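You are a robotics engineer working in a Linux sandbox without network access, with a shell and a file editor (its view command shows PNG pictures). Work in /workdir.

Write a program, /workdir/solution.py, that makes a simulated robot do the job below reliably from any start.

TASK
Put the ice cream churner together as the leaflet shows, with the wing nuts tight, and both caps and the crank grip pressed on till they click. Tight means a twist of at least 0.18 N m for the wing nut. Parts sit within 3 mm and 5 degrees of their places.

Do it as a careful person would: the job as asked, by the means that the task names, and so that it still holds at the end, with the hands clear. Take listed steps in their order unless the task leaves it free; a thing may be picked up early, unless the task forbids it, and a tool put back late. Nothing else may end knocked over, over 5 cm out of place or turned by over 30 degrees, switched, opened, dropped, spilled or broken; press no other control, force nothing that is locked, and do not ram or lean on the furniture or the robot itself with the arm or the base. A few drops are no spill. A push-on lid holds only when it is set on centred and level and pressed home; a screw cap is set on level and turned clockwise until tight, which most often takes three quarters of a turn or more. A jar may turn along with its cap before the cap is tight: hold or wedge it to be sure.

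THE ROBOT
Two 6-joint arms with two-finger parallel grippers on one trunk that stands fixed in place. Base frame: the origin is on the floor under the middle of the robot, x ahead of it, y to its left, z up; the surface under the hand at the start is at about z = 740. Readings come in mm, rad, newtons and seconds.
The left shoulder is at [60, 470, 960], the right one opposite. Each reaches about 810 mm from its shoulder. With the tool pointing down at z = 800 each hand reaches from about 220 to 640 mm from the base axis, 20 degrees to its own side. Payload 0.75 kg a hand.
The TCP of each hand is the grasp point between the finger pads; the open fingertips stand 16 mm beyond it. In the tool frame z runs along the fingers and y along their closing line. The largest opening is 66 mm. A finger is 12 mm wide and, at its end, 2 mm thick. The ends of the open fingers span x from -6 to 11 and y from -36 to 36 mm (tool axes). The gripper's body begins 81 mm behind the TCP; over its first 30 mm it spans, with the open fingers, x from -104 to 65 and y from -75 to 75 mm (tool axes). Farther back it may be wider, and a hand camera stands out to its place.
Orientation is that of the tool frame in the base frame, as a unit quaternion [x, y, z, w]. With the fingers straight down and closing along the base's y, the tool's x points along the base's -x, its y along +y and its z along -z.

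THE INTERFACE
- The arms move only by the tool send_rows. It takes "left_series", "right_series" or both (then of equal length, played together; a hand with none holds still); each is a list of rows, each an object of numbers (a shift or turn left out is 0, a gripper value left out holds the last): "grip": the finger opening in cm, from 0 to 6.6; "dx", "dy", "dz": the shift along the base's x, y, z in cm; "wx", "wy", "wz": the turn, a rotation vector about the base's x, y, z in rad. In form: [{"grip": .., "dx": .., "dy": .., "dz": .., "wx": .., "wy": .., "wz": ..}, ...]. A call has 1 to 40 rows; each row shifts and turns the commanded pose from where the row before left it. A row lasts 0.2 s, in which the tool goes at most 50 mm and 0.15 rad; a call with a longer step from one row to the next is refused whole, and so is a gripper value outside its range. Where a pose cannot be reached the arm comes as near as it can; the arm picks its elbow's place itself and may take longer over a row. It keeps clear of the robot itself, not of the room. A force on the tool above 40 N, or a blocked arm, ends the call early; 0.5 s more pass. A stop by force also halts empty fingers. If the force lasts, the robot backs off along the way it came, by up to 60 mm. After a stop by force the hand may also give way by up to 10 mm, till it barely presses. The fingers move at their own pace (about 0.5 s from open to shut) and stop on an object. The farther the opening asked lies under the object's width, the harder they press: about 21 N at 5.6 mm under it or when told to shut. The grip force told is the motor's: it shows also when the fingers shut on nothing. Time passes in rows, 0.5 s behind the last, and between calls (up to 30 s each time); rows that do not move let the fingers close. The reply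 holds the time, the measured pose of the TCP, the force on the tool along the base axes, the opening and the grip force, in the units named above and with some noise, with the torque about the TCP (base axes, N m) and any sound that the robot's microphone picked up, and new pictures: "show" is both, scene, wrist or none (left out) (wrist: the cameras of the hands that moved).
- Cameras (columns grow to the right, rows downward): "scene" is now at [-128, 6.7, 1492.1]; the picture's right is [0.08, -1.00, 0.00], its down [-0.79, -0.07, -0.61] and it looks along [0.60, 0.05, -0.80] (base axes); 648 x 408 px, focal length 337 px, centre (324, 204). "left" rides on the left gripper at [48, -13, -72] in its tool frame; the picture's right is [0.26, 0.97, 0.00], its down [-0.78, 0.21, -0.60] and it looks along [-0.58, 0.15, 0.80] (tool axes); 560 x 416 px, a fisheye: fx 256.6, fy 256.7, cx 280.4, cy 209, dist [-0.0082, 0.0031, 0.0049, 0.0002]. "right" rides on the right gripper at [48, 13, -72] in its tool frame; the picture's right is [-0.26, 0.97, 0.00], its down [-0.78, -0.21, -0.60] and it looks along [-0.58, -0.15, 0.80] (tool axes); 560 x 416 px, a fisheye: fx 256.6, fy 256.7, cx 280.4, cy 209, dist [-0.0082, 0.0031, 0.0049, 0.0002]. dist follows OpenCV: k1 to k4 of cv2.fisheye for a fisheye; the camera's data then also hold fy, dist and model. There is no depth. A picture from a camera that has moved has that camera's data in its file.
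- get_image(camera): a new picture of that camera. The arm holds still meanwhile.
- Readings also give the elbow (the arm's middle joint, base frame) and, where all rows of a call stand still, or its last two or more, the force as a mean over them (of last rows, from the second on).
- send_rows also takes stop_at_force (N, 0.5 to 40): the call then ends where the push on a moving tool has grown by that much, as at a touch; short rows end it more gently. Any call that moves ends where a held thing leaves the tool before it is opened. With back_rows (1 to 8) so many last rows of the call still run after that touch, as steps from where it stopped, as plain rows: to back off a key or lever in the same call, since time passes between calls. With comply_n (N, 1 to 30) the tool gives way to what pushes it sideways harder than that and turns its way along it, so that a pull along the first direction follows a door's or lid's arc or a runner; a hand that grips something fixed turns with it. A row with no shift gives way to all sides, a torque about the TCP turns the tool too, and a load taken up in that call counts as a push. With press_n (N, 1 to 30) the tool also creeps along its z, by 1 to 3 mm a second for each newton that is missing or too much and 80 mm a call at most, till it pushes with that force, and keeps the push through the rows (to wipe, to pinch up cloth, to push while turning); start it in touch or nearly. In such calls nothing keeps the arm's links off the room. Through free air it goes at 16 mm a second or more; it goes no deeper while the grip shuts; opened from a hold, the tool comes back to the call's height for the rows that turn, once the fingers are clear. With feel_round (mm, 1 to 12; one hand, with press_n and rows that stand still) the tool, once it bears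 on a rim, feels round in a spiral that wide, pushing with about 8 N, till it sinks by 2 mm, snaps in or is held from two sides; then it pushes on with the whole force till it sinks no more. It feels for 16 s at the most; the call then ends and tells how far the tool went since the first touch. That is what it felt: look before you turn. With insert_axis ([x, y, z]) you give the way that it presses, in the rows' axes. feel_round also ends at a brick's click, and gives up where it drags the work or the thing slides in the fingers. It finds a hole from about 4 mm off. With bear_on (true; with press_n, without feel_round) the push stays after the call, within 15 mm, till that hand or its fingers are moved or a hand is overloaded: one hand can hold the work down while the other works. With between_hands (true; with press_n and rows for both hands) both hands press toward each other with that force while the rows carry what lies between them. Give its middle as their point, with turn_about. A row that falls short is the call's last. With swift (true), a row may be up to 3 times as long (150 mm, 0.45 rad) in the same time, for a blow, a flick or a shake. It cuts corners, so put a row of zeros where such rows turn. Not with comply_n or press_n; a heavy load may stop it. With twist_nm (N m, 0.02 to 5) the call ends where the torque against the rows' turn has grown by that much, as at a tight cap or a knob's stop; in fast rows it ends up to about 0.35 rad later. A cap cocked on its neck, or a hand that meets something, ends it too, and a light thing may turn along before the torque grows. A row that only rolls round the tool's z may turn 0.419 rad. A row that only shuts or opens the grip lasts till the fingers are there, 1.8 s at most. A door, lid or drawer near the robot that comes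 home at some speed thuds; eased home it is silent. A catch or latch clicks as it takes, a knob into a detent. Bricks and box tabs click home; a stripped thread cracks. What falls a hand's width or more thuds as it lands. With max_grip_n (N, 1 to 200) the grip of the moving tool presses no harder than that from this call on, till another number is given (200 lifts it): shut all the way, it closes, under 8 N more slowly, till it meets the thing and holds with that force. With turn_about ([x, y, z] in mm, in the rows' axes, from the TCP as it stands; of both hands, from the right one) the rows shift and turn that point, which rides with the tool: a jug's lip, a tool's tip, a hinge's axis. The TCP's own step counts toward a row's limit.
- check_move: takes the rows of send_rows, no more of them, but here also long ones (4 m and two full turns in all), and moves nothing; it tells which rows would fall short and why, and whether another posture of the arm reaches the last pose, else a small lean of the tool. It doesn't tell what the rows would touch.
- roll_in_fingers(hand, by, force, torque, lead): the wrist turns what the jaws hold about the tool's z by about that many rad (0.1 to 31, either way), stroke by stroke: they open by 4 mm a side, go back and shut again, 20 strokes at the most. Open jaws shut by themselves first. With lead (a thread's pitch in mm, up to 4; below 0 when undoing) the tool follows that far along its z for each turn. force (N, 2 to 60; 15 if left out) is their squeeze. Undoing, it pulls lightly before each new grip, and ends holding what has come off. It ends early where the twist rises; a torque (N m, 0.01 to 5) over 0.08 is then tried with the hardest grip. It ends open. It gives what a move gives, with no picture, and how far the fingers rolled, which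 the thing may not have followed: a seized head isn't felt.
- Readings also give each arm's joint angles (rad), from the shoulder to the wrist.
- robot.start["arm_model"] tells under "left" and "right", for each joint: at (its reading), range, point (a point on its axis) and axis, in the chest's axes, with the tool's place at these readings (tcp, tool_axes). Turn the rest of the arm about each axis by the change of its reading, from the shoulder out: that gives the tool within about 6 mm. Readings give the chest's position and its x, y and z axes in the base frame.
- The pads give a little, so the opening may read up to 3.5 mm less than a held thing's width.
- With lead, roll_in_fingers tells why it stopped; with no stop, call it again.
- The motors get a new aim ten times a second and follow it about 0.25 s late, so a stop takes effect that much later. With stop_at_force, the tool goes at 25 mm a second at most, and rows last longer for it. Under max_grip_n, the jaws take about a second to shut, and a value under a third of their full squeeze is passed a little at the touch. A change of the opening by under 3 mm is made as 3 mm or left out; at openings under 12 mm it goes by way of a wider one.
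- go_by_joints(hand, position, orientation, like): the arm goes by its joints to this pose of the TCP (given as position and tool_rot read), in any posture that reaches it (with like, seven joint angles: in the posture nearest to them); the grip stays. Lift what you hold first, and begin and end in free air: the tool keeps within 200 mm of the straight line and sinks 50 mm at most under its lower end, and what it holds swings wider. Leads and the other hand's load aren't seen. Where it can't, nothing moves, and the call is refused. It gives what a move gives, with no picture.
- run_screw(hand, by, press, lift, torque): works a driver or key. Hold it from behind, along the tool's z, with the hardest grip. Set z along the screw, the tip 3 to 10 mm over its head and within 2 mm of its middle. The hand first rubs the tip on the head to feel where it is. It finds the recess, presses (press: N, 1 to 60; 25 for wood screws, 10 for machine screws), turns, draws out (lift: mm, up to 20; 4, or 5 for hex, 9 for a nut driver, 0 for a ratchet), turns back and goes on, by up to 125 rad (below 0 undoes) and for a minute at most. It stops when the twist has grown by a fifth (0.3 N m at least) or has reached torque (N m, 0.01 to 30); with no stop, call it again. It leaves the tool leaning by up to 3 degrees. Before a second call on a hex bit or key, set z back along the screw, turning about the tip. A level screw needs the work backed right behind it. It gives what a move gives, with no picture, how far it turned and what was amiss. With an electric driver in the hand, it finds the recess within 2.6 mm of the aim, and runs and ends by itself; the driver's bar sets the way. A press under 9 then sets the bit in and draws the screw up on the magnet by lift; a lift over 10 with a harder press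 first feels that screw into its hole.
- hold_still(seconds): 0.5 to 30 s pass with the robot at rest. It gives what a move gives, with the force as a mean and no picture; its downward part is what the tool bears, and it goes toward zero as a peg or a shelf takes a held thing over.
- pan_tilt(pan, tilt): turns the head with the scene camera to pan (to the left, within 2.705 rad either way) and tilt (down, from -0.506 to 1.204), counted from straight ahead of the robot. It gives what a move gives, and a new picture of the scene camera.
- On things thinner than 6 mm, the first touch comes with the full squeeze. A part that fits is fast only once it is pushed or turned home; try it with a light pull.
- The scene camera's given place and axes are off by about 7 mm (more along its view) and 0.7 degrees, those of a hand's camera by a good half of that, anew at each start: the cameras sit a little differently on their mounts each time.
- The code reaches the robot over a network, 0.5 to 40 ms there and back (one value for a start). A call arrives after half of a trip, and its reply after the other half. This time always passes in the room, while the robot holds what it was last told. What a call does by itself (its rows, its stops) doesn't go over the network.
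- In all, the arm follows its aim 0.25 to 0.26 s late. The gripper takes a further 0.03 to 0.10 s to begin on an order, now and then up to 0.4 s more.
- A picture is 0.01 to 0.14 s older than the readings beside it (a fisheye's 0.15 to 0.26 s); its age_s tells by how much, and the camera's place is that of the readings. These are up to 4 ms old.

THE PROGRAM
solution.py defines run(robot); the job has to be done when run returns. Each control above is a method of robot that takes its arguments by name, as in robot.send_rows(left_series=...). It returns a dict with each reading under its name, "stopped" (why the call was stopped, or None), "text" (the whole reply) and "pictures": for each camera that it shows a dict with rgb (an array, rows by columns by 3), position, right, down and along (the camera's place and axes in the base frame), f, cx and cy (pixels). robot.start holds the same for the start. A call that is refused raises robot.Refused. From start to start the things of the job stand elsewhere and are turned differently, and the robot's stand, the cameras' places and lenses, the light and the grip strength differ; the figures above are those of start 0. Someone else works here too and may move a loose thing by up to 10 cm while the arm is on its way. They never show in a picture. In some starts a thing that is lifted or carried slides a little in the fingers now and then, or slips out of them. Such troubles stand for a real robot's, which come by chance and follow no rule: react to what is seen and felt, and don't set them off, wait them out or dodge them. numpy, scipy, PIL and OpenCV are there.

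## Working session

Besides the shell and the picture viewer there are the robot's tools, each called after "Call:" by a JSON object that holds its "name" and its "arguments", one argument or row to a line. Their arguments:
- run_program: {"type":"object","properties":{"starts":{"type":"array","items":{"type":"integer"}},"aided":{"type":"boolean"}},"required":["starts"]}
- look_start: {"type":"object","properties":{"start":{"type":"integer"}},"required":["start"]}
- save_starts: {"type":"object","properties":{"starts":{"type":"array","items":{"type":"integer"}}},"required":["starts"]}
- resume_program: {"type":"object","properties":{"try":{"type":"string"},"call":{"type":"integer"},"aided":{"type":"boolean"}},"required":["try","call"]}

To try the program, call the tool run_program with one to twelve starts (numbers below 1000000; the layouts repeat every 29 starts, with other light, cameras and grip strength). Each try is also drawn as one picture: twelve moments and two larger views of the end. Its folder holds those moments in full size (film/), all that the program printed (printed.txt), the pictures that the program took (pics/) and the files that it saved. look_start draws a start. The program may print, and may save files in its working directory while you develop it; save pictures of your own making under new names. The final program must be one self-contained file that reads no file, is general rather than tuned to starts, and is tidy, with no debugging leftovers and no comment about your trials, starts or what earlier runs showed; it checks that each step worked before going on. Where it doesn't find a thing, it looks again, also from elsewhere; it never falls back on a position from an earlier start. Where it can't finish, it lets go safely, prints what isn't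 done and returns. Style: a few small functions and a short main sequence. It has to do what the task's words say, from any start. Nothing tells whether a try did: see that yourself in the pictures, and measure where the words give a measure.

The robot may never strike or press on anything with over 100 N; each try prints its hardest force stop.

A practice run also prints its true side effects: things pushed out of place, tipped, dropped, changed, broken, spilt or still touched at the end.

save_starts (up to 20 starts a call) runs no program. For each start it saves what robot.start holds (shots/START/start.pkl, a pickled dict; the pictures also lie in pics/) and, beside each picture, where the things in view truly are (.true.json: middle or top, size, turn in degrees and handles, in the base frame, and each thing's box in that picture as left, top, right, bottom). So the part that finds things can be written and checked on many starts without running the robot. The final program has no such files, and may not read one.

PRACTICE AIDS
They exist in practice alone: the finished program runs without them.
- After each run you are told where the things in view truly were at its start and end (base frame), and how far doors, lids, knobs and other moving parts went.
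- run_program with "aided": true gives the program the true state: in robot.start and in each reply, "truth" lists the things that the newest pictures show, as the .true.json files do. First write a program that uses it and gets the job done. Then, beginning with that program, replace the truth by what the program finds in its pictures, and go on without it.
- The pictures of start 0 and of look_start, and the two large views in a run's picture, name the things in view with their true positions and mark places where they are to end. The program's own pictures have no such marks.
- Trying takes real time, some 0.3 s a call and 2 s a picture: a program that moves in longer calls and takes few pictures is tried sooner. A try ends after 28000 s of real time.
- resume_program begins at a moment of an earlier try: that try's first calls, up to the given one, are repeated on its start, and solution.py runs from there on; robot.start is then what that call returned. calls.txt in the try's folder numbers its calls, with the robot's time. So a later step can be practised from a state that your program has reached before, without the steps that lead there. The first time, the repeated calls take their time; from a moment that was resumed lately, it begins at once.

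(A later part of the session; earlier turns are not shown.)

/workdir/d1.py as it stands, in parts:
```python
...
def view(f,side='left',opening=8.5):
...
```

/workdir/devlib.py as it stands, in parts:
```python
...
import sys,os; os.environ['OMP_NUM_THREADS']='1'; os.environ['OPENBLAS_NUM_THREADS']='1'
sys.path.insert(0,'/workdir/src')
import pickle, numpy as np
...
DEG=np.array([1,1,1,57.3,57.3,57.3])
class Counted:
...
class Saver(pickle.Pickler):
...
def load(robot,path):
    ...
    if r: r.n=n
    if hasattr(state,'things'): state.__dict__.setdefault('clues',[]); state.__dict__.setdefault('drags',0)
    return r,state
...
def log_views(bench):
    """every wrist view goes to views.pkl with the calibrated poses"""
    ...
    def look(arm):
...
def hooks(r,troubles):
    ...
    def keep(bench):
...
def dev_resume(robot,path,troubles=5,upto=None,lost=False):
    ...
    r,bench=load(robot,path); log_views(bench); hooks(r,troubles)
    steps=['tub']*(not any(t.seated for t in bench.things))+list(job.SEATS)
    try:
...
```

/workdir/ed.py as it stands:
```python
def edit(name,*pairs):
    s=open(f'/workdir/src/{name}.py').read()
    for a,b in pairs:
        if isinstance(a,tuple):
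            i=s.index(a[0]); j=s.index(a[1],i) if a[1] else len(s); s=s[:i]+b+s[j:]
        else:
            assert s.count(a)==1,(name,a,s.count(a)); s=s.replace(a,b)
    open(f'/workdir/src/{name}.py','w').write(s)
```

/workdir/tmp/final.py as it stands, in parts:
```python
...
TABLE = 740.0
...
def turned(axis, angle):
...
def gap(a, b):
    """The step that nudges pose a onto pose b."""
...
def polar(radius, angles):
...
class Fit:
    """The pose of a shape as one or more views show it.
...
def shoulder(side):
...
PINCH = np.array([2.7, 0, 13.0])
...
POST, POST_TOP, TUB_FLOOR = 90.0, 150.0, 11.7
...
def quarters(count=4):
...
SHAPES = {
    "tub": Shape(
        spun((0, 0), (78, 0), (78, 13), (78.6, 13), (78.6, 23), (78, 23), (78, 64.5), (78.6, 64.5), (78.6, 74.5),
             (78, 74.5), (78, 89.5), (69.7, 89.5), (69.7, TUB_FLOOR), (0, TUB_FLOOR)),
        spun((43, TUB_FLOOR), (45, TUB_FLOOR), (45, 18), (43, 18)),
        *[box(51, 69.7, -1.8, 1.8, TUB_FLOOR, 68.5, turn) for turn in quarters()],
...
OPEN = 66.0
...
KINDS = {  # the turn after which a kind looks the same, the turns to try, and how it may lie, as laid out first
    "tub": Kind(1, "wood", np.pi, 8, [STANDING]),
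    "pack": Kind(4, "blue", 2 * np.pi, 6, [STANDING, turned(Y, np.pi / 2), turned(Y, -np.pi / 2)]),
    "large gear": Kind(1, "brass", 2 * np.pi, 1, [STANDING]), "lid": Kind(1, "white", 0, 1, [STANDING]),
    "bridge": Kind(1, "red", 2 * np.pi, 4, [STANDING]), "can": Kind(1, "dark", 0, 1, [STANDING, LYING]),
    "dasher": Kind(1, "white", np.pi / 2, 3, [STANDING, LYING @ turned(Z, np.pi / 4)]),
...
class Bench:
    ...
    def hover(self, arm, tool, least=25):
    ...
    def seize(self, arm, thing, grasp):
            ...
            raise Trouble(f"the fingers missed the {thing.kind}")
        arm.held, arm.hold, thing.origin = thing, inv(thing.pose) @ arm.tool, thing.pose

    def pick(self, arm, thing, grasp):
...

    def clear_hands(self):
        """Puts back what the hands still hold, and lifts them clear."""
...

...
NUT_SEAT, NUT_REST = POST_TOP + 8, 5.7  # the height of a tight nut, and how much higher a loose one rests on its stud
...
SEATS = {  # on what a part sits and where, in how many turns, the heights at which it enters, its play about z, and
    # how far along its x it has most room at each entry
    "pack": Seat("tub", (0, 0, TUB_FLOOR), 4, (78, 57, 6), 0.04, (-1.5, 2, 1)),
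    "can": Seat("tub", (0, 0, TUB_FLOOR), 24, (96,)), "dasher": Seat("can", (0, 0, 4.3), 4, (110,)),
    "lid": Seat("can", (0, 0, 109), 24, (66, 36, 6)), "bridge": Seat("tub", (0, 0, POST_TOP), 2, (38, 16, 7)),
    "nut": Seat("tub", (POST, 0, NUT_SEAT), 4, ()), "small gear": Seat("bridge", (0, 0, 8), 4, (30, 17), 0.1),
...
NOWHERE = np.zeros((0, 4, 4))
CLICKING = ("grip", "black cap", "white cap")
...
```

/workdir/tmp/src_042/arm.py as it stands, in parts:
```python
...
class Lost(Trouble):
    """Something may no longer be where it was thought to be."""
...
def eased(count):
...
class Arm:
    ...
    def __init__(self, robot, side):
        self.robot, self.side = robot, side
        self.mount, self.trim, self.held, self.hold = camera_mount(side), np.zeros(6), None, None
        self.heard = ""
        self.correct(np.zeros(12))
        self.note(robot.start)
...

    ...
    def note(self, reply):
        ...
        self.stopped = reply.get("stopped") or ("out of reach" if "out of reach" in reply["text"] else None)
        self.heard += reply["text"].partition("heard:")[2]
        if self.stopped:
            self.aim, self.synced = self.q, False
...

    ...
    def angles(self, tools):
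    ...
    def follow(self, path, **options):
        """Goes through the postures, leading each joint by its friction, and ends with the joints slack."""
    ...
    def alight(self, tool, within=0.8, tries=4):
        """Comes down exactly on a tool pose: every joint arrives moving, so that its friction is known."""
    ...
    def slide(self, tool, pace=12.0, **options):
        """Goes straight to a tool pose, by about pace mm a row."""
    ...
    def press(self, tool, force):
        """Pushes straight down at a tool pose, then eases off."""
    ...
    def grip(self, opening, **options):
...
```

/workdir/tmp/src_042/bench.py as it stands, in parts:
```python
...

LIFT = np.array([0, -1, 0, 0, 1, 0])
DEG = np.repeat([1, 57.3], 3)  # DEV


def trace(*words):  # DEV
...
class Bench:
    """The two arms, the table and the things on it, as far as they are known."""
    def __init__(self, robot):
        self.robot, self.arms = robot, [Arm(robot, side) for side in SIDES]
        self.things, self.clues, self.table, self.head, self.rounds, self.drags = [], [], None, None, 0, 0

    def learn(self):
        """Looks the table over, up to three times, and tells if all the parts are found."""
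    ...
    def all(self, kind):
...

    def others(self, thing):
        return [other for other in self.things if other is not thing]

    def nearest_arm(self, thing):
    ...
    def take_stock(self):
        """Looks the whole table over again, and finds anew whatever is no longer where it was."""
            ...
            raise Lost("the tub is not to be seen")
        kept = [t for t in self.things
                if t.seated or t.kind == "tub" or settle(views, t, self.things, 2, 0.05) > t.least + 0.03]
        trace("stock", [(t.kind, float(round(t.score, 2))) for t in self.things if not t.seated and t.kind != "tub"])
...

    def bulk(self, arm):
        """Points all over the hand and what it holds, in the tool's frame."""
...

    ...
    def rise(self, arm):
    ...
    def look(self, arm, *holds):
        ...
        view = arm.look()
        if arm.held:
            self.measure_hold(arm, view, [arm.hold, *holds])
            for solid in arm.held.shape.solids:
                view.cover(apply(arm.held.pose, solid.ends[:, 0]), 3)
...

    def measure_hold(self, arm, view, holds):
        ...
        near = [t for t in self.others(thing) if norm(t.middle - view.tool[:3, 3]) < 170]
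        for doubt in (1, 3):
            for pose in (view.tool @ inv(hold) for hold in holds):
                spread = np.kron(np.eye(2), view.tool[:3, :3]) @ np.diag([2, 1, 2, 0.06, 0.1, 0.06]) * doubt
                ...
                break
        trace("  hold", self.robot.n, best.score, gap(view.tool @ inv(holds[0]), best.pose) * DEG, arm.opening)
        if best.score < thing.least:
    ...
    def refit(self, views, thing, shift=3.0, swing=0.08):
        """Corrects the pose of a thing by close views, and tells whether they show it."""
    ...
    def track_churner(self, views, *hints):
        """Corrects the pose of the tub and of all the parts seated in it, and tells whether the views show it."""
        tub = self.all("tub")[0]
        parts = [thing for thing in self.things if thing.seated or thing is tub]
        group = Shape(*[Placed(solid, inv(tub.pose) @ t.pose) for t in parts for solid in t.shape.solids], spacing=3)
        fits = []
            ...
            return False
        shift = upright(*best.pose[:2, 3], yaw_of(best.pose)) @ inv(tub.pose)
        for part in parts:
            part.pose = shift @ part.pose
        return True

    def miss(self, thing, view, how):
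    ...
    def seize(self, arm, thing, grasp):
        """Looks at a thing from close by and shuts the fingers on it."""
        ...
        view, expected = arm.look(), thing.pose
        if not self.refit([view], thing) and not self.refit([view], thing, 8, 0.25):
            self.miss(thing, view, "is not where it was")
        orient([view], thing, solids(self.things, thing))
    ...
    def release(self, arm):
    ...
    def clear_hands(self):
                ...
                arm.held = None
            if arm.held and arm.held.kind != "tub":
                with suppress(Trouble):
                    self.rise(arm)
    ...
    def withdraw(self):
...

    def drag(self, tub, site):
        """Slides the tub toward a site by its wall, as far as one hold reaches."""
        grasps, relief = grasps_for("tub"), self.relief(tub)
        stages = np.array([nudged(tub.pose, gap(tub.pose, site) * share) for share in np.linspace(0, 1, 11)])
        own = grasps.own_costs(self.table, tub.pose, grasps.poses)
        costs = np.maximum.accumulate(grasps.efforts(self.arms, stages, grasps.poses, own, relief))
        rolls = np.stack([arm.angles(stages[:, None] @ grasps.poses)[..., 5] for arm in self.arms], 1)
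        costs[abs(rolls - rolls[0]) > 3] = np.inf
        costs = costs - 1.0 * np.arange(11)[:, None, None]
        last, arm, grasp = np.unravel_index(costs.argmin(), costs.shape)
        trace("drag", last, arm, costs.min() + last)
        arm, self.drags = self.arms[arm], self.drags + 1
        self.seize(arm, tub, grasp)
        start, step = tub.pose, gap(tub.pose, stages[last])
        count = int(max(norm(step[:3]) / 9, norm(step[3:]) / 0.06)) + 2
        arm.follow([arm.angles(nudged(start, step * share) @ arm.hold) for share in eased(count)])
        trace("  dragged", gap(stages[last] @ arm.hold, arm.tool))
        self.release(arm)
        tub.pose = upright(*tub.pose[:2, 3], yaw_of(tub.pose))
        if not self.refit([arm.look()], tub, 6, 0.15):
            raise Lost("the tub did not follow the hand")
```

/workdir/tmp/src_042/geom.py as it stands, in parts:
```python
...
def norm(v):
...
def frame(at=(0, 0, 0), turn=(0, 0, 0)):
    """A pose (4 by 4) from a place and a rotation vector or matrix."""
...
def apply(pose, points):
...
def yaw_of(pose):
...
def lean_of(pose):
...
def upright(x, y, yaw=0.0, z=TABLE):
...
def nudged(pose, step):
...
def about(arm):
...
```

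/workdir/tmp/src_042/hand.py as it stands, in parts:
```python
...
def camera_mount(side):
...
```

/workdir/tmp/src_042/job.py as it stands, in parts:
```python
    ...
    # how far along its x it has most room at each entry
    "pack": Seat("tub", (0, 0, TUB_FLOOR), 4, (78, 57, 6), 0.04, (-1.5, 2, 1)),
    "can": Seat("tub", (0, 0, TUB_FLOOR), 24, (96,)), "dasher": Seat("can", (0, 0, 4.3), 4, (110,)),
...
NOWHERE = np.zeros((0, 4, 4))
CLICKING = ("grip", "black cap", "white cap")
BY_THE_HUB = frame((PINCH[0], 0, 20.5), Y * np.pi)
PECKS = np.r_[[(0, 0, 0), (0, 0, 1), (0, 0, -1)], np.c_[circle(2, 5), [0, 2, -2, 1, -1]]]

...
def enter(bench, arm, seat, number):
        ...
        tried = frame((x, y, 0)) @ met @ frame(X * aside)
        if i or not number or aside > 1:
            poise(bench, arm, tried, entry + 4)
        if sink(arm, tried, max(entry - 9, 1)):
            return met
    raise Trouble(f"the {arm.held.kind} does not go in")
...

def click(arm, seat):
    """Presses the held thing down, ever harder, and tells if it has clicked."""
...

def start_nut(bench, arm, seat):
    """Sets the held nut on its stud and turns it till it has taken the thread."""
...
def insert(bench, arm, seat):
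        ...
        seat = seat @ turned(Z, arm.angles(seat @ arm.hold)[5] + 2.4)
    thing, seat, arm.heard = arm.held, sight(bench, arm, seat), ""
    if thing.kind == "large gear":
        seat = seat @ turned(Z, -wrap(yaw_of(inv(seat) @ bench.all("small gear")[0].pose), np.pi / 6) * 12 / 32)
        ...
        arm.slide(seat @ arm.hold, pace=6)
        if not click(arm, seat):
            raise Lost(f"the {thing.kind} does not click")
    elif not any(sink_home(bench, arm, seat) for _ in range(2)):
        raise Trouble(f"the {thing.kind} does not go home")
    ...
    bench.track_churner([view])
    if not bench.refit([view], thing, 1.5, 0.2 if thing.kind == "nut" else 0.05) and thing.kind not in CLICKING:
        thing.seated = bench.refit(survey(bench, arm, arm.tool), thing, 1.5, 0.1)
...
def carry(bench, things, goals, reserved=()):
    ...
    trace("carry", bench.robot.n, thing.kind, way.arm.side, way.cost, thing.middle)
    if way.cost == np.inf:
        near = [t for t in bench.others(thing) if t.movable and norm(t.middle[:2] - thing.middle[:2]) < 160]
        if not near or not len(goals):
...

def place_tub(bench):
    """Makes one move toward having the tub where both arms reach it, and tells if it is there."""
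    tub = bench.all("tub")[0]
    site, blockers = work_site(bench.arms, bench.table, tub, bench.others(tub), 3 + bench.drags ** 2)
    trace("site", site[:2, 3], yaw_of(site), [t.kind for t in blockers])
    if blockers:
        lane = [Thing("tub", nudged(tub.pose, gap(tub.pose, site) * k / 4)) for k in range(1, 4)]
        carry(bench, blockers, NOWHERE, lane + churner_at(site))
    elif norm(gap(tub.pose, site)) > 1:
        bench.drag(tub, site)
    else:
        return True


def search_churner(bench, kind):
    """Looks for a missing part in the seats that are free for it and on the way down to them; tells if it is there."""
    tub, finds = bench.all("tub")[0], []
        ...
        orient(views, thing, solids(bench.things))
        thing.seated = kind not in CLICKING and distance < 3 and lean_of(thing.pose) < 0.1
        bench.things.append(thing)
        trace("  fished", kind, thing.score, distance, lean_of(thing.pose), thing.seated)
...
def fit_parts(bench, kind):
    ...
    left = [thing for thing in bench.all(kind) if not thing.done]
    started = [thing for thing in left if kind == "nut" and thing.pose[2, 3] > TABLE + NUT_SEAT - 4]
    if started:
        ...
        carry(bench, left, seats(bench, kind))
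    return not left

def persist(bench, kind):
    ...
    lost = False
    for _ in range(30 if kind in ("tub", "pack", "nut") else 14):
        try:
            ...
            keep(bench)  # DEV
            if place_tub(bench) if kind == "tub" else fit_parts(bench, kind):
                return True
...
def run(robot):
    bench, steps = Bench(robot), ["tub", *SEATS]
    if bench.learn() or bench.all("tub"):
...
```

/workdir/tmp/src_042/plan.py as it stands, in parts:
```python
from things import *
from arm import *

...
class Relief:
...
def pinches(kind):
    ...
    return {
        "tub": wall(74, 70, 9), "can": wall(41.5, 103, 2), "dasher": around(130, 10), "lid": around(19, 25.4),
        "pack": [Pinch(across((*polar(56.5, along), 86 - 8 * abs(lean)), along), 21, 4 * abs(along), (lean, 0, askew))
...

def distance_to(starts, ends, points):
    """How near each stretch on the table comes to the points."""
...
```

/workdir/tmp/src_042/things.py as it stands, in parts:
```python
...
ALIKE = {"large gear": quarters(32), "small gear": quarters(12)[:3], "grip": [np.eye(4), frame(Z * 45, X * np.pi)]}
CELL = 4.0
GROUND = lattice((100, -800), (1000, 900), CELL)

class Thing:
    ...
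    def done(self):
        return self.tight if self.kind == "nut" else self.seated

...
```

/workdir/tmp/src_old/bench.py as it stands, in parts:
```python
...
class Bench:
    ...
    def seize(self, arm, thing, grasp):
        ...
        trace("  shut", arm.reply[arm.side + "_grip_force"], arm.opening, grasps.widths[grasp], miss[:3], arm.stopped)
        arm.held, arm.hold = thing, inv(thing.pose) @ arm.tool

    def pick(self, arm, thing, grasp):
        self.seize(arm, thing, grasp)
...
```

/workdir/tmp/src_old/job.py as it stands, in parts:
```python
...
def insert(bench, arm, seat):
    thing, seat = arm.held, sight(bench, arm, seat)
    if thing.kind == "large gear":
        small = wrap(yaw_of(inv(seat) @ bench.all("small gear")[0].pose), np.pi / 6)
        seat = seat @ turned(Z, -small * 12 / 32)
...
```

```bash
cd /workdir && export OMP_NUM_THREADS=1 OPENBLAS_NUM_THREADS=1; cat > /tmp/e1.py <<'EOF'
import sys; sys.path.insert(0,'/workdir')
from ed import edit
edit('arm',
('''        self.mount, self.trim, self.held, self.hold = camera_mount(side), np.zeros(6), None, None
        self.heard = ""
''','''        self.mount, self.trim = camera_mount(side), np.zeros(6)
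        self.held = self.hold = self.pressed = None
'''),
('''        self.heard += reply["text"].partition("heard:")[2]
''','''        if self.pressed and any(sound in reply["text"].partition("heard:")[2] for sound in ("snap", "click")):
            self.pressed.seated = self.pressed.tight = True
'''))
edit('things',
('''CELL = 4.0
''','''CLICKING = ("grip", "black cap", "white cap")
CELL = 4.0
'''),
('''self.tight if self.kind == "nut" else self.seated''','''self.tight if self.kind in ("nut", *CLICKING) else self.seated'''))
edit('bench',
('''LIFT = np.array([0, -1, 0, 0, 1, 0])
''','''LIFT = np.array([0, -1, 0, 0, 1, 0])
STEADY = {  # along and about which of its own axes a held part, seen end on, moves less than its pictures suggest
    "pack": (1, 1, 1, 1, 0.03, 1), **dict.fromkeys(("black cap", "white cap"), (0.6, 0.6, 0.1, 0.03, 0.03, 1))}
'''),
('''self.things, self.clues, self.table, self.head, self.rounds, self.drags = [], [], None, None, 0, 0
''','''self.things, self.clues, self.rounds, self.drags = [], [], 0, 0
        self.table = self.head = self.site = None
'''),
(('''        kept = [t for t in self.things
''','''    def bulk'''),'''        loose = [thing for thing in self.things if not thing.seated and thing.kind != "tub"]
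        doubted = [thing for thing in loose if settle(views, thing, self.things, 2, 0.05) < thing.least + 0.1]
        trace("stock", [(t.kind, float(round(t.score, 2))) for t in loose])
        kept, views, self.clues = [t for t in self.things if t not in doubted], views + self.clues, []
        self.things = find_all([scene] + views, self.table, KINDS, list(kept), fallen=True)
        for thing in self.things[len(kept):]:
            orient(best_views(views, thing, 6), thing, solids(self.things, thing))
            trace("  found", thing.kind, thing.score, thing.middle, lean_of(thing.pose))
        for thing in doubted:
            if len(self.all(thing.kind)) < KINDS[thing.kind].count and thing.score > thing.least - 0.08:
                self.things.append(thing)

'''),
(('''        for doubt in (1, 3):
            for pose in (view.tool''','''        trace("  hold"'''),'''        for doubt, handicap in ((STEADY.get(thing.kind, 1), 0), (3, 0.04)):
            for pose in (view.tool @ inv(hold) for hold in holds):
                own, tool = (np.kron(np.eye(2), axes[:3, :3]) for axes in (pose, view.tool))
                spread = own * doubt @ own.T @ tool * (2, 1, 2, 0.06, 0.1, 0.06)
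                fit = Fit(view, thing.shape, pose, about(apply(view.tool, PINCH) - pose[:3, 3]) @ spread, solids(near))
                fits.append((fit.score - handicap, fit))
            best = max(fits, key=lambda pair: pair[0])[1]
            if best.score > 0.55:
                break
'''),
('''        shift = upright(*best.pose[:2, 3], yaw_of(best.pose)) @ inv(tub.pose)
        for part in parts:
            part.pose = shift @ part.pose
        return True
''','''        self.shift_churner(best.pose)
        return True

    def shift_churner(self, pose):
        shift = upright(*pose[:2, 3], yaw_of(pose)) @ inv(self.churner[0].pose)
        for part in self.churner:
            part.pose = shift @ part.pose
'''),
('''        tub = self.all("tub")[0]
        parts = [thing for thing in self.things if thing.seated or thing is tub]
''','''        parts, tub = self.churner, self.churner[0]
'''),
('''    def others(self, thing):
        return [other for other in self.things if other is not thing]
''','''    def others(self, *things):
        return [other for other in self.things if other not in things]

    @property
    def churner(self):
        """The tub, followed by the parts that are seated in it."""
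        return self.all("tub") + [thing for thing in self.things if thing.seated]
'''),
('''        loose = [thing for thing in self.things if not thing.seated and thing.kind != "tub"]
''','''        loose = self.others(*self.churner)
'''),
('''            if arm.held and arm.held.kind != "tub":
''','''            if arm.held and arm.held.movable:
'''),
('''        if arm.held:
            arm.held.pose, arm.held = arm.tool @ inv(arm.hold), None
''','''        if arm.held and arm.held.kind == "tub":
            self.shift_churner(arm.tool @ inv(arm.hold))
        elif arm.held:
            arm.held.pose = arm.tool @ inv(arm.hold)
        arm.held = None
'''),
(('''    def drag(self''',None),'''    def drag(self, tub, site):
        """Slides the tub toward a site by its wall or a lug, as far as one hold reaches; tells if there is a way."""
        grasps, relief = grasps_for("tub"), Relief(self.table, self.others(*self.churner))
        stages = np.array([nudged(tub.pose, gap(tub.pose, site) * share) for share in np.linspace(0, 1, 11)])
        own = grasps.own_costs(self.table, tub.pose, grasps.poses)
        own += Relief(self.table, self.churner[1:]).crowding(tub.pose @ grasps.poses, grasps.openings)
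        costs = np.maximum.accumulate(grasps.efforts(self.arms, stages, grasps.poses, own, relief))
        rolls = np.stack([arm.angles(stages[:, None] @ grasps.poses)[..., 5] for arm in self.arms], 1)
        costs[abs(rolls - rolls[0]) > 3] = np.inf
        costs = costs - 1.0 * np.arange(11)[:, None, None]
        last, arm, grasp = np.unravel_index(costs.argmin(), costs.shape)
        trace("drag", last, arm, costs.min() + last)
        if not last:
            return False
        arm, self.drags = self.arms[arm], self.drags + 1
        self.seize(arm, tub, grasp)
        start, step = tub.pose, gap(tub.pose, stages[last])
        count = int(max(norm(step[:3]) / 9, norm(step[3:]) / 0.06)) + 2
        arm.follow([arm.angles(nudged(start, step * share) @ arm.hold) for share in eased(count)])
        trace("  dragged", gap(stages[last] @ arm.hold, arm.tool))
        self.release(arm)
        if not self.track_churner([arm.look()]):
            raise Lost("the tub did not follow the hand")
        return True
'''),
('''        if not self.refit([view], thing) and not self.refit([view], thing, 8, 0.25):
            self.miss''','''        if not (self.track_churner([view]) if thing.kind == "tub"
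                else self.refit([view], thing) or self.refit([view], thing, 8, 0.25)):
            self.miss'''),
)
edit('plan',
('''        "tub": wall(74, 70, 9), "can"''','''        "tub": wall(74, 70, 9) + [Pinch(across((x, 0, 77), np.pi / 2), 22, 1) for x in (92, -92)],
        "can"'''))
edit('job',
('''CLICKING = ("grip", "black cap", "white cap")
''',''),
('''(78, 57, 6), 0.04, (-1.5, 2, 1))''','''(78, 57, 6), 0.04, (-3, 2, 1))'''),
('''        if i or not number or aside > 1:
            poise(bench, arm, tried, entry + 4)
        if sink(arm, tried, max(entry - 9, 1)):
''','''        if number and arm.held.kind == "pack":
            sink(arm, tried, entry + 4)
        elif i or not number:
            poise(bench, arm, tried, entry + 4)
        if sink(arm, tried, max(entry - 9, 1)) or arm.held.tight:
'''),
(('''def click(arm, seat):''','''def start_nut'''),'''def click(arm, tool, forces):
    """Presses straight down toward a tool pose, ever harder, till the part under the hand clicks."""
    for force in forces:
        if not arm.pressed.tight:
            arm.press(raised(tool, gap(tool, arm.tool)[2] - 1), force)
            trace("  press", force, gap(tool, arm.tool) * DEG, arm.pressed.tight)


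def press_home(bench, thing):
    """Presses a part that sits on its pin down with the shut fingertips."""
    costs = pick_costs(bench.arms, bench.table, thing, bench.relief(thing))
    arm, grasp = np.unravel_index(costs.argmin(), costs.shape)
    arm, tool = bench.arms[arm], thing.pose @ grasps_for(thing.kind).poses[grasp]
    if costs.min() == np.inf or not bench.refit(survey(bench, arm, tool), thing, 1, 0.02):
        thing.seated = False
        raise Lost(f"the {thing.kind} is not on its pin")
    tips = apply(tool, finger_points(0)[0])
    top = apply(thing.pose, Z * thing.shape.points[:, 2].max())
    tool, arm.pressed = frame(top - tips[tips[:, 2] < tips[:, 2].min() + 0.7].mean(0)) @ tool, thing
    arm.grip(0)
    arm.slide(raised(tool, 16))
    arm.alight(raised(tool, 5))
    arm.slide(tool, pace=6)
    click(arm, tool, (18, 26, 32, 37))
    bench.rise(arm)
    if not thing.tight:
        raise Trouble(f"the {thing.kind} does not click")


'''),
('''    thing, seat, arm.heard = arm.held, sight(bench, arm, seat), ""
''','''    thing, seat = arm.held, sight(bench, arm, seat)
    arm.pressed = thing if thing.kind in CLICKING else None
'''),
('''        if not click(arm, seat):
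            raise Lost(f"the {thing.kind} does not click")
''','''        click(arm, seat @ arm.hold, (14, 20))
'''),
('''0.05) and thing.kind not in CLICKING:''','''0.05) and not thing.tight:'''),
(('''def place_tub''','''def search_churner'''),'''def place_tub(bench):
    """Makes one move toward having the tub where both arms reach it, and tells if it is there."""
    tub = bench.churner[0]
    if bench.site is not None and norm(gap(bench.site, tub.pose) * np.repeat([1, POST], 3)) < 25:
        return True
    site, blockers = work_site(bench.arms, bench.table, tub, bench.others(*bench.churner), 3 + bench.drags ** 2)
    trace("site", site[:2, 3], yaw_of(site), [t.kind for t in blockers])
    if blockers:
        lane = [Thing("tub", nudged(tub.pose, gap(tub.pose, site) * k / 4)) for k in range(1, 4)]
        carry(bench, blockers, NOWHERE, lane + churner_at(site))
    elif norm(gap(tub.pose, site)) < 1 or not bench.drag(tub, site):
        bench.site, bench.drags = tub.pose, 0
    return False


'''),
('''        thing.seated = kind not in CLICKING and distance < 3 and lean_of(thing.pose) < 0.1
''','''        thing.seated = distance < 3 and lean_of(thing.pose) < 0.1
'''),
(('''    started = [thing for thing in left''','''    return not left'''),'''    started = [t for t in left if t.seated or kind == "nut" and t.pose[2, 3] > TABLE + NUT_SEAT - 4]
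    if started:
        started[0].seated = True
        (tighten if kind == "nut" else press_home)(bench, started[0])
    elif left:
        carry(bench, left, seats(bench, kind))
'''),
('''    for _ in range(30 if kind in ("tub", "pack", "nut") else 14):''','''    for _ in range({"pack": 50, "nut": 30}.get(kind, 16)):'''),
('''            if place_tub(bench) if kind == "tub" else fit_parts(bench, kind):''','''            if (bench.all("bridge")[0].seated or place_tub(bench)) and fit_parts(bench, kind):'''),
('''Bench(robot), ["tub", *SEATS]''','''Bench(robot), list(SEATS)'''),
)
EOF
python3 /tmp/e1.py && python3 - <<'EOF'
import sys; sys.path.insert(0,'/workdir')
from ed import edit
edit('job',('''            if (bench.all("bridge")[0].seated or place_tub(bench)) and fit_parts(bench, kind):''','''            if place_tub(bench) and fit_parts(bench, kind):'''),
('''    if bench.site is not None and norm(gap(bench.site, tub.pose) * np.repeat([1, POST], 3)) < 25:
        return True
''','''    if bench.site is not None and (norm(gap(bench.site, tub.pose) * np.repeat([1, POST], 3)) < 25
                                   or any(part.kind == "bridge" for part in bench.churner)):
        return True
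'''))
s=open('/workdir/devlib.py').read()
s=s.replace("""state.__dict__.setdefault('drags',0)""","""state.__dict__.setdefault('drags',0); state.__dict__.setdefault('site',state.all('tub')[0].pose); [a.__dict__.setdefault('pressed',None) for a in state.arms]""")
s=s.replace("""steps=['tub']*(not any(t.seated for t in bench.things))+list(job.SEATS)""","steps=list(job.SEATS)")
open('/workdir/devlib.py','w').write(s)
EOF
python3 build.py; sed -n '/def measure_hold/,/arm.hold = inv/p' src/bench.py
```

```text
twice: set() unused: []
long: [1698] dev: [] 1960 lines
    def measure_hold(self, arm, view, holds):
        thing, fits = arm.held, []
        near = [t for t in self.others(thing) if norm(t.middle - view.tool[:3, 3]) < 170]
        for doubt, handicap in ((STEADY.get(thing.kind, 1), 0), (3, 0.04)):
            for pose in (view.tool @ inv(hold) for hold in holds):
                own, tool = (np.kron(np.eye(2), axes[:3, :3]) for axes in (pose, view.tool))
                spread = own * doubt @ own.T @ tool * (2, 1, 2, 0.06, 0.1, 0.06)
                fit = Fit(view, thing.shape, pose, about(apply(view.tool, PINCH) - pose[:3, 3]) @ spread, solids(near))
                fits.append((fit.score - handicap, fit))
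            best = max(fits, key=lambda pair: pair[0])[1]
            if best.score > 0.55:
                break
        trace("  hold", self.robot.n, best.score, gap(view.tool @ inv(holds[0]), best.pose) * DEG, arm.opening)
        if best.score < thing.least:
            raise Lost(f"the {thing.kind} is not seen in the fingers")
        thing.pose = best.pose
        if thing.kind == "nut" and arm.opening > 25:  # held by its tips, it may be set down as if its wings lay level
            thing.pose = best.pose @ turned(Z, wrap(yaw_of(inv(best.pose) @ view.tool @ turned(Z, np.pi / 2)), np.pi))
        orient([view], thing)
        arm.hold = inv(thing.pose) @ view.tool
```

```bash
cd /workdir && export OMP_NUM_THREADS=1 OPENBLAS_NUM_THREADS=1; sed -n 1698p tmp/final.py; cat > /tmp/e2.py <<'EOF'
import sys; sys.path.insert(0,'/workdir')
from ed import edit
edit('bench',
('''((STEADY.get(thing.kind, 1), 0), (3, 0.04))''','''((thing.play, 0), (3, 0.04))'''),
('''        arm.held, arm.hold, thing.origin = thing, inv(thing.pose) @ arm.tool, thing.pose
''','''        arm.held, arm.hold = thing, inv(thing.pose) @ arm.tool
        thing.origin, thing.play = thing.pose, 1 if grasps.askew[grasp] else STEADY.get(thing.kind, 1)
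'''),
('''    def clear_hands(self):''','''    def stand_up(self, pack):
        """Raises a pack that has fallen over by the stub on its top, and tells if there is a way to."""
        arm, way = best_raising(self.arms, pack, self.relief(pack))
        if not arm:
            return False
        arm.grip(OPEN)
        self.hover(arm, raisings(pack)[1][way][0], 35)
        view, expected = arm.look(), pack.pose
        if not self.refit([view], pack, 5, 0.15) or norm(gap(expected, pack.pose)) > 12:
            self.miss(pack, view, "is not where it was")
        (poses, tools), along = raisings(pack), pack.pose[:3, 2]
        tools = tools[way]
        arm.grip(24)
        arm.slide(frame(8 * along + 20 * Z) @ tools[0])
        arm.alight(frame(4 * along) @ tools[0])
        arm.slide(frame(-3 * along) @ tools[0], pace=4)
        miss = gap(tools[0], arm.tool)  # DEV
        arm.grip(0)
        trace("  stub", self.robot.n, arm.opening, miss[:3] @ pack.pose[:3, :3], arm.reply[arm.side + "_grip_force"])
        if not 6 < arm.opening < 13:
            raise Trouble("the fingers missed the pack's stub")
        arm.follow([arm.angles(nudged(a, gap(a, b) * k / 4)) for a, b in zip(tools, tools[1:]) for k in range(1, 5)])
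        trace("  raised", self.robot.n, arm.opening, gap(tools[-1], arm.tool) * DEG)
        arm.look()  # DEV
        arm.slide(raised(tools[-1], -2))
        pack.pose = poses[way[0]][-1]
        self.release(arm)
        if not self.refit([view := arm.look()], pack, 6, 0.25):
            self.miss(pack, view, "did not stand up")
        return True

    def clear_hands(self):'''))
edit('plan',
('''def distance_to(''','''STUB, STAGES = np.array([56.4, 0, 96.3]), np.linspace(0, 1, 8)


@cache
def stub_holds():
    """Tool poses in a pack's frame, stage by stage, with a corner of the fingertips pinching its stub."""
    return np.array([[frame(STUB, Z * roll) @ turned(Y, np.pi - first - (last - first) * stage) @ flip @ frame(-corner)
                      for stage in STAGES]
                     for roll in np.r_[-2:3] * 0.3 for roll in (roll, roll + np.pi)
                     for first, last in product((0.8, 0.95, 1.1), (0.05, 0.45, 0.8))
                     for flip, corner in zip(quarters(2), np.array([(-1.2, 0, 16.9), (6.6, 0, 17.1)]))])


def raisings(pack):
    """The ways in which a lying pack may be raised on its foot: its poses and the tool's, stage by stage."""
    along = pack.pose[:3, 2]
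    hinge, poses = np.cross(along, Z), []
    for ahead, aside, stage in product((-70, -30, 20, 80, 140), (-50, 0, 50), STAGES):
        pose = turned(hinge, stage * np.pi / 2) @ pack.pose
        shift = apply(pack.pose, STUB) + (ahead * along + aside * hinge) * stage - apply(pose, STUB)
        poses.append(frame((*shift[:2], TABLE - apply(pose, pack.shape.points)[:, 2].min())) @ pose)
    poses = np.reshape(poses, (-1, len(STAGES), 4, 4))
    return poses, poses[:, None] @ stub_holds()


def best_raising(arms, pack, relief):
    """The arm and the index of the way in which it best raises a lying pack, or no arm."""
    poses, tools = raisings(pack)
    costs = np.stack([strain(arm, tools, 40).mean(-1) for arm in arms], -1)
    rolls = np.stack([arm.angles(tools)[..., 5] for arm in arms], -1)
    costs[abs(np.diff(rolls, axis=2)).max(2) > 1] = np.inf
    for i, stages in enumerate(poses):
        open_ways = np.isfinite(costs[i]).any(-1)
        crowding = relief.crowding(tools[i, open_ways].reshape(-1, 4, 4), 24).reshape(-1, len(STAGES)).mean(1)
        room = relief.room(carried(stages[2:], pack.shape.points[::5]), 6).min()
        costs[i, open_ways] += crowding[:, None] + norm(gap(stages[0], stages[-1])[:2]) / 150 + (room < -1) * np.inf
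    *way, arm = np.unravel_index(costs.argmin(), costs.shape)
    trace("raising", costs.min(), way, arm)
    return arms[arm] if np.isfinite(costs.min()) else None, tuple(way)


def distance_to('''),
('''(room < -1) * np.inf''','''np.where(room < -1, np.inf, 0)'''))
edit('job',
('''    if way.cost == np.inf:
''','''    if way.cost == np.inf and thing.kind == "pack" and lean_of(thing.pose) > 0.7 and bench.stand_up(thing):
        return
    if way.cost == np.inf:
'''))
EOF
python3 /tmp/e2.py; cat > r1.py <<'EOF'
from devlib import *
from job import *
import time
_,bench=load(None,'042_start42/m423')
H=stub_holds(); print(H.shape)
for h in (H[0,0],H[1,0],H[0,-1],H[1,-1]):
    P=apply(h,finger_points(10)[0]); print('lowest',P[P[:,2].argmin()],'tool z',h[:3,2])
pack=[t for t in bench.all('pack') if not t.seated][0]; print(pack.pose)
t=time.time(); print(best_raising(bench.arms,pack,bench.relief(pack)),time.time()-t)
import plan; plan.trace=lambda *a:None
empty=Relief(bench.table,[])
for st in KINDS['pack'].stances[1:]:
  for r in (350,450,520,580,640,700):
    row=[]
    for a in np.arange(0,360,30):
        p=frame(turn=Z*(np.radians(a)-0.3))@st
        p=p if p[:3,2]@np.r_[polar(1,np.radians(a)-0.3),0]>0 else turned(Z,np.pi)@p
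        c=apply(p,SHAPES['pack'].middle); at=shoulder('left')[:2]+polar(r,-0.3)
        p=frame((*(at-c[:2]),TABLE-apply(p,SHAPES['pack'].points)[:,2].min()))@p
        arm,way=best_raising(bench.arms[:1],Thing('pack',p),empty)
        row.append('Y' if arm else '.')
    print(r,' '.join(row),flush=True)
EOF
sed -i 's/^from arm import \*$/from arm import *\ndef trace(*words): print(*words)  # DEV/' src/plan.py; python3 r1.py
```

```text
    """Lowers the held thing by stages to a height above its seat, with a push where it sticks; tells if it got there."""
(180, 8, 4, 4)
lowest [54.52  8.37 90.13] tool z [ 0.59 -0.41 -0.7 ]
lowest [47.74 -1.16 90.48] tool z [ 0.59 -0.41 -0.7 ]
lowest [52.44  9.8  96.06] tool z [ 0.04 -0.03 -1.  ]
lowest [45.9   0.09 96.46] tool z [ 0.04 -0.03 -1.  ]
[[ -0.    -0.66  -0.75 554.67]
 [  0.    -0.75   0.66 448.93]
 [ -1.     0.     0.   807.  ]
 [  0.     0.     0.     1.  ]]
raising 0.2784745364389776 [np.int64(4), np.int64(85)] 0
(<arm.Arm object at 0x7f9488a80590>, (np.int64(4), np.int64(85))) 0.6248812675476074
350 Y Y Y Y Y Y Y Y Y Y Y Y
450 . Y Y Y Y Y Y Y Y Y Y Y
520 . . Y Y Y Y Y Y Y Y Y .
580 . . Y Y Y Y Y Y Y Y Y .
640 . . . Y Y Y Y Y Y Y . .
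700 . . . . Y Y Y Y Y . . .
350 Y Y Y Y Y Y Y Y Y Y Y Y
450 Y Y Y Y Y Y Y Y Y Y Y Y
520 . . Y Y Y Y Y Y Y Y Y .
580 . . Y Y Y Y Y Y Y Y Y .
640 . . . Y Y Y Y Y Y Y . .
700 . . . . Y Y Y Y Y . . .
```

```bash
cd /workdir && export OMP_NUM_THREADS=1 OPENBLAS_NUM_THREADS=1; python3 - <<'EOF'
from ed import edit
edit('plan',('np.array([(-1.2, 0, 16.9), (6.6, 0, 17.1)])','np.array([(6.8, 0, 14.7), (-1.3, 0, 14.5)])'),('[56.4, 0, 96.3]','[56.4, 0, 97.9]'))
edit('job',('"""Lowers the held thing by stages to a height above its seat, with a push where it sticks; tells if it got there."""','"""Lowers the held thing by stages to a height above its seat, pushing where it sticks; tells if it got there."""'))
EOF
python3 r1.py | head -5
cat > solution.py <<'EOF'
import sys; sys.path.insert(0,'/workdir')
from devlib import *
import job
from job import *
def run(robot):
    r=Counted(robot); bench=Bench(r); bench.learn(); log_views(bench); hooks(r,10); job.keep(bench)
    arm=bench.arms[0]
    packs=sorted(bench.all('pack'),key=lambda t:norm(t.middle-shoulder('left')))
    for p in packs: print(p.middle,yaw_of(p.pose)*57.3)
    # is the stub solid?
    p=packs[0]; top=apply(p.pose,(56.4,0,96.8)); head=np.arctan2(*(top-shoulder('left'))[1::-1])
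    tool=tool_pose(top,head)@frame((-2.7,0,-16.7))
    arm.grip(24); bench.hover(arm,tool); arm.slide(raised(tool,12)); arm.alight(tool); arm.grip(0)
    print('stub pinch',arm.opening,gap(tool,arm.tool),arm.reply['left_grip_force'],flush=True)
    solid=arm.opening>5
    f0=r.hold_still(seconds=1)['left_wrist_force']
    if solid:
        arm.slide(raised(tool,12)); arm.look(); print('lifted',arm.opening); arm.slide(raised(tool,-1))
    arm.grip(24); bench.rise(arm)
    if not solid: return
    for p,sign in zip(packs[:3],(1,-1,1)):
        best=None
        for s in (sign,-sign):
            d=p.pose[:3,0]*s
            pts=np.array([p.middle+d*k+p.pose[:3,1]*w for k in (40,70,100,120) for w in (-40,0,40)])*(1,1,0)+Z*(TABLE+1)
            if bench.relief(p).room(pts,6)>0: best=d; break
        if best is None: print('no room'); continue
        at=apply(p.pose,(56.4,0,86))-best*26; head=np.arctan2(*(at-shoulder('left'))[1::-1])
        tool=tool_pose(at,head,0.0 if norm(at-shoulder('left'))<520 else 0.3)@frame(-PINCH)
        arm.grip(0); bench.hover(arm,tool); arm.slide(tool); arm.slide(frame(best*62)@tool); arm.slide(raised(arm.tool,50))
        print('toppled',p.middle,best,flush=True)
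    arm.grip(OPEN); bench.take_stock(); job.keep(bench)
    for p in bench.all('pack'):
        if lean_of(p.pose)>0.7:
            try: print('stand up',p.middle,p.pose[:3,2],p.pose[2,0],bench.stand_up(p),flush=True)
            except Trouble as t: print('TROUBLE',t); bench.clear_hands()
    bench.withdraw()
EOF
```

```text
(180, 8, 4, 4)
lowest [60.43  4.33 95.93] tool z [ 0.59 -0.41 -0.7 ]
lowest [53.82 -5.32 95.93] tool z [ 0.59 -0.41 -0.7 ]
lowest [59.13  5.22 95.86] tool z [ 0.04 -0.03 -1.  ]
lowest [52.52 -4.43 95.86] tool z [ 0.04 -0.03 -1.  ]Traceback (most recent call last):
  File "/workdir/r1.py", line 22, in <module>
    print(r,' '.join(row),flush=True)
    ~~~~~^^^^^^^^^^^^^^^^^^^^^^^^^^^^
BrokenPipeError: [Errno 32] Broken pipe
Exception ignored on flushing sys.stdout:
BrokenPipeError: [Errno 32] Broken pipe
```

Call:
{"name": "run_program", "arguments": {
  "starts": [5,10]
}}

```text
start 5: the program ran to its end; ended at 347 s after 108 calls; force stops 0; side effects: none; picture: runs/043_start5/film.png
truly, at the start (base frame, mm): churn tub middle [325.0, 117.0, 823.0], turned -166.0 degrees; cold pack middle [513.0, 512.0, 789.0], turned -180.0 degrees; cold pack middle [361.0, 560.0, 789.0], turned -32.0 degrees; cold pack middle [556.0, 394.0, 789.0], turned 128.0 degrees; cold pack middle [467.0, 275.0, 789.0], turned 129.0 degrees; churn can middle [395.0, 439.0, 797.0], turned 8.0 degrees; churn dasher middle [246.0, 289.0, 826.0], turned 177.0 degrees; churn lid middle [240.0, 470.0, 753.0], turned -116.0 degrees; churn bridge middle [472.0, -157.0, 773.0], turned -83.0 degrees; small gear middle [521.0, 47.0, 750.0], turned 56.0 degrees; large gear middle [345.0, -238.0, 754.0], turned -1.0 degrees; wing nut middle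 [265.0, -362.0, 746.0], turned 109.0 degrees; wing nut middle [290.0, -91.0, 746.0], turned 53.0 degrees; white shaft cap middle [411.0, -12.0, 748.0], turned -27.0 degrees; black axle cap middle [371.0, -340.0, 748.0], turned 75.0 degrees; wooden crank grip middle [304.0, -150.0, 749.0], turned -178.0 degrees
truly, at the end (base frame, mm): churn tub middle [325.0, 117.0, 823.0], turned -166.0 degrees; cold pack middle [576.0, 512.0, 756.0], turned -180.0 degrees; cold pack middle [304.0, 596.0, 756.0], turned 148.0 degrees; cold pack middle [556.0, 394.0, 789.0], turned 128.0 degrees; cold pack middle [447.0, 302.0, 756.0], turned -51.0 degrees; churn can middle [395.0, 439.0, 797.0], turned 8.0 degrees; churn dasher middle [246.0, 289.0, 826.0], turned 177.0 degrees; churn lid middle [240.0, 470.0, 753.0], turned -116.0 degrees; churn bridge middle [472.0, -157.0, 773.0], turned -83.0 degrees; small gear middle [521.0, 47.0, 750.0], turned 56.0 degrees; large gear middle [345.0, -238.0, 754.0], turned -1.0 degrees; wing nut middle [265.0, -362.0, 746.0], turned 109.0 degrees; wing nut middle [290.0, -91.0, 746.0], turned 53.0 degrees; white shaft cap middle [411.0, -12.0, 748.0], turned -27.0 degrees; black axle cap middle [371.0, -340.0, 748.0], turned 75.0 degrees; wooden crank grip middle [304.0, -150.0, 749.0], turned -178.0 degrees
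STATE 39 real 0 s cpu 49 s rss 371
[356.71 564.23 789.5 ] -31.762399864261592
[464.12 278.33 789.5 ] 129.10846314575284
[509.08 516.06 789.5 ] -179.33161592065875
[551.91 397.88 789.5 ] 127.9599312525719
stub pinch 8.8 [ 0.16  0.66 -0.15  0.01  0.    0.  ] 32.2
lifted 8.8
toppled [356.71 564.23 789.5 ] [-0.85  0.53 -0.  ]
toppled [464.12 278.33 789.5 ] [ 0.63 -0.78 -0.  ]
toppled [509.08 516.06 789.5 ] [ 1.    0.01 -0.  ]
  churner 0.59 [-0.39 -0.75  0.76 -0.07  0.04  0.31] 1
stock [('pack', 0.12), ('pack', 0.64), ('pack', 0.14), ('pack', 0.16), ('large gear', 0.72), ('lid', 0.73), ('bridge', 0.75), ('can', 0.56), ('dasher', 0.6), ('small gear', 0.65), ('grip', 0.66), ('white cap', 0.66), ('black cap', 0.72), ('nut', 0.73), ('nut', 0.72)]
  found pack 0.66 [442.87 306.08 755.75] 1.57
  found pack 0.59 [571.44 516.2  755.75] 1.57
  found pack 0.64 [300.29 600.16 755.75] 1.57
  found rest 0.72 [ 499.62 -117.54  746.25] 0.0
STATE 106 real 189 s cpu 92 s rss 371
raising inf [np.int64(0), np.int64(0)] 0
stand up [442.87 306.08 755.75] [-0.62  0.78  0.  ] -1.0 False
raising inf [np.int64(0), np.int64(0)] 0
stand up [571.44 516.2  755.75] [1.   0.01 0.  ] 1.0 False
raising inf [np.int64(0), np.int64(0)] 0
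stand up [300.29 600.16 755.75] [-0.85  0.53  0.  ] 1.0 False

start 10: the program ran to its end; ended at 365 s after 110 calls; force stops 0; side effects: none; picture: runs/043_start10/film.png
truly, at the start (base frame, mm): churn tub middle [437.0, -128.0, 823.0], turned -90.0 degrees; cold pack middle [372.0, 352.0, 789.0], turned 145.0 degrees; cold pack middle [689.0, 146.0, 789.0], turned 104.0 degrees; cold pack middle [667.0, 314.0, 789.0], turned 119.0 degrees; cold pack middle [564.0, 79.0, 789.0], turned 80.0 degrees; churn can middle [472.0, 188.0, 797.0], turned 167.0 degrees; churn dasher middle [430.0, 72.0, 826.0], turned 104.0 degrees; churn lid middle [275.0, 22.0, 753.0], turned 3.0 degrees; churn bridge middle [477.0, -554.0, 759.0], turned -3.0 degrees; small gear middle [300.0, -77.0, 750.0], turned 30.0 degrees; large gear middle [295.0, -456.0, 754.0], turned -97.0 degrees; wing nut middle [319.0, -615.0, 746.0], turned 6.0 degrees; wing nut middle [295.0, -254.0, 746.0], turned 126.0 degrees; white shaft cap middle [451.0, -308.0, 748.0], turned 83.0 degrees; black axle cap middle [559.0, -268.0, 748.0], turned -156.0 degrees; wooden crank grip middle [329.0, -347.0, 749.0], turned 106.0 degrees
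truly, at the end (base frame, mm): churn tub middle [437.0, -128.0, 823.0], turned -90.0 degrees; cold pack middle [321.0, 389.0, 756.0], turned 54.0 degrees; cold pack middle [689.0, 146.0, 789.0], turned 104.0 degrees; cold pack middle [699.0, 257.0, 756.0], turned -61.0 degrees; cold pack middle [573.0, 144.0, 756.0], turned -8.0 degrees; churn can middle [472.0, 188.0, 797.0], turned 167.0 degrees; churn dasher middle [430.0, 72.0, 826.0], turned 104.0 degrees; churn lid middle [275.0, 22.0, 753.0], turned 3.0 degrees; churn bridge middle [477.0, -554.0, 759.0], turned -3.0 degrees; small gear middle [300.0, -77.0, 750.0], turned 30.0 degrees; large gear middle [295.0, -456.0, 754.0], turned -97.0 degrees; wing nut middle [319.0, -615.0, 746.0], turned 6.0 degrees; wing nut middle [295.0, -254.0, 746.0], turned 126.0 degrees; white shaft cap middle [451.0, -308.0, 748.0], turned 83.0 degrees; black axle cap middle [559.0, -268.0, 748.0], turned -156.0 degrees; wooden crank grip middle [329.0, -347.0, 749.0], turned 106.0 degrees
STATE 39 real 0 s cpu 45 s rss 368
[372.14 355.84 789.5 ] 145.7472490385092
[666.71 319.12 789.5 ] 119.83128827381591
[565.81  83.59 789.5 ] 79.72033060593267
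[689.67 152.2  789.5 ] 103.81195916421682
stub pinch 8.6 [-0.64 -0.69 -0.17  0.    0.    0.  ] 26.3
lifted 8.6
toppled [372.14 355.84 789.5 ] [-0.83  0.56  0.  ]
toppled [666.71 319.12 789.5 ] [ 0.5  -0.87 -0.  ]
toppled [565.81  83.59 789.5 ] [0.18 0.98 0.  ]
  churner 0.48 [ 0.13  0.95 -0.04  0.01 -0.01 -0.19] 2
stock [('pack', 0.14), ('pack', 0.14), ('pack', 0.64), ('pack', 0.15), ('large gear', 0.62), ('lid', 0.66), ('bridge', 0.79), ('can', 0.47), ('dasher', 0.52), ('small gear', 0.64), ('rest', 0.67), ('grip', 0.66), ('white cap', 0.55), ('black cap', 0.59), ('nut', 0.63), ('nut', 0.58)]
  found pack 0.54 [574.46 149.21 755.75] 1.57
  found pack 0.56 [698.98 263.28 755.75] 1.57
  found pack 0.51 [319.37 392.4  755.75] 1.57
STATE 105 real 203 s cpu 96 s rss 368
raising 0.9533668006623114 [np.int64(7), np.int64(79)] 0
  see 108 pack 0.36 [ 0.33 -1.48 -0.04  0.01 -0.04  0.31]
TROUBLE the pack is not where it was
raising inf [np.int64(0), np.int64(0)] 0
stand up [698.98 263.28 755.75] [ 0.49 -0.87  0.  ] 1.0 False
raising inf [np.int64(0), np.int64(0)] 0
stand up [319.37 392.4  755.75] [-0.81  0.58  0.  ] -0.9999999999999999 False
```

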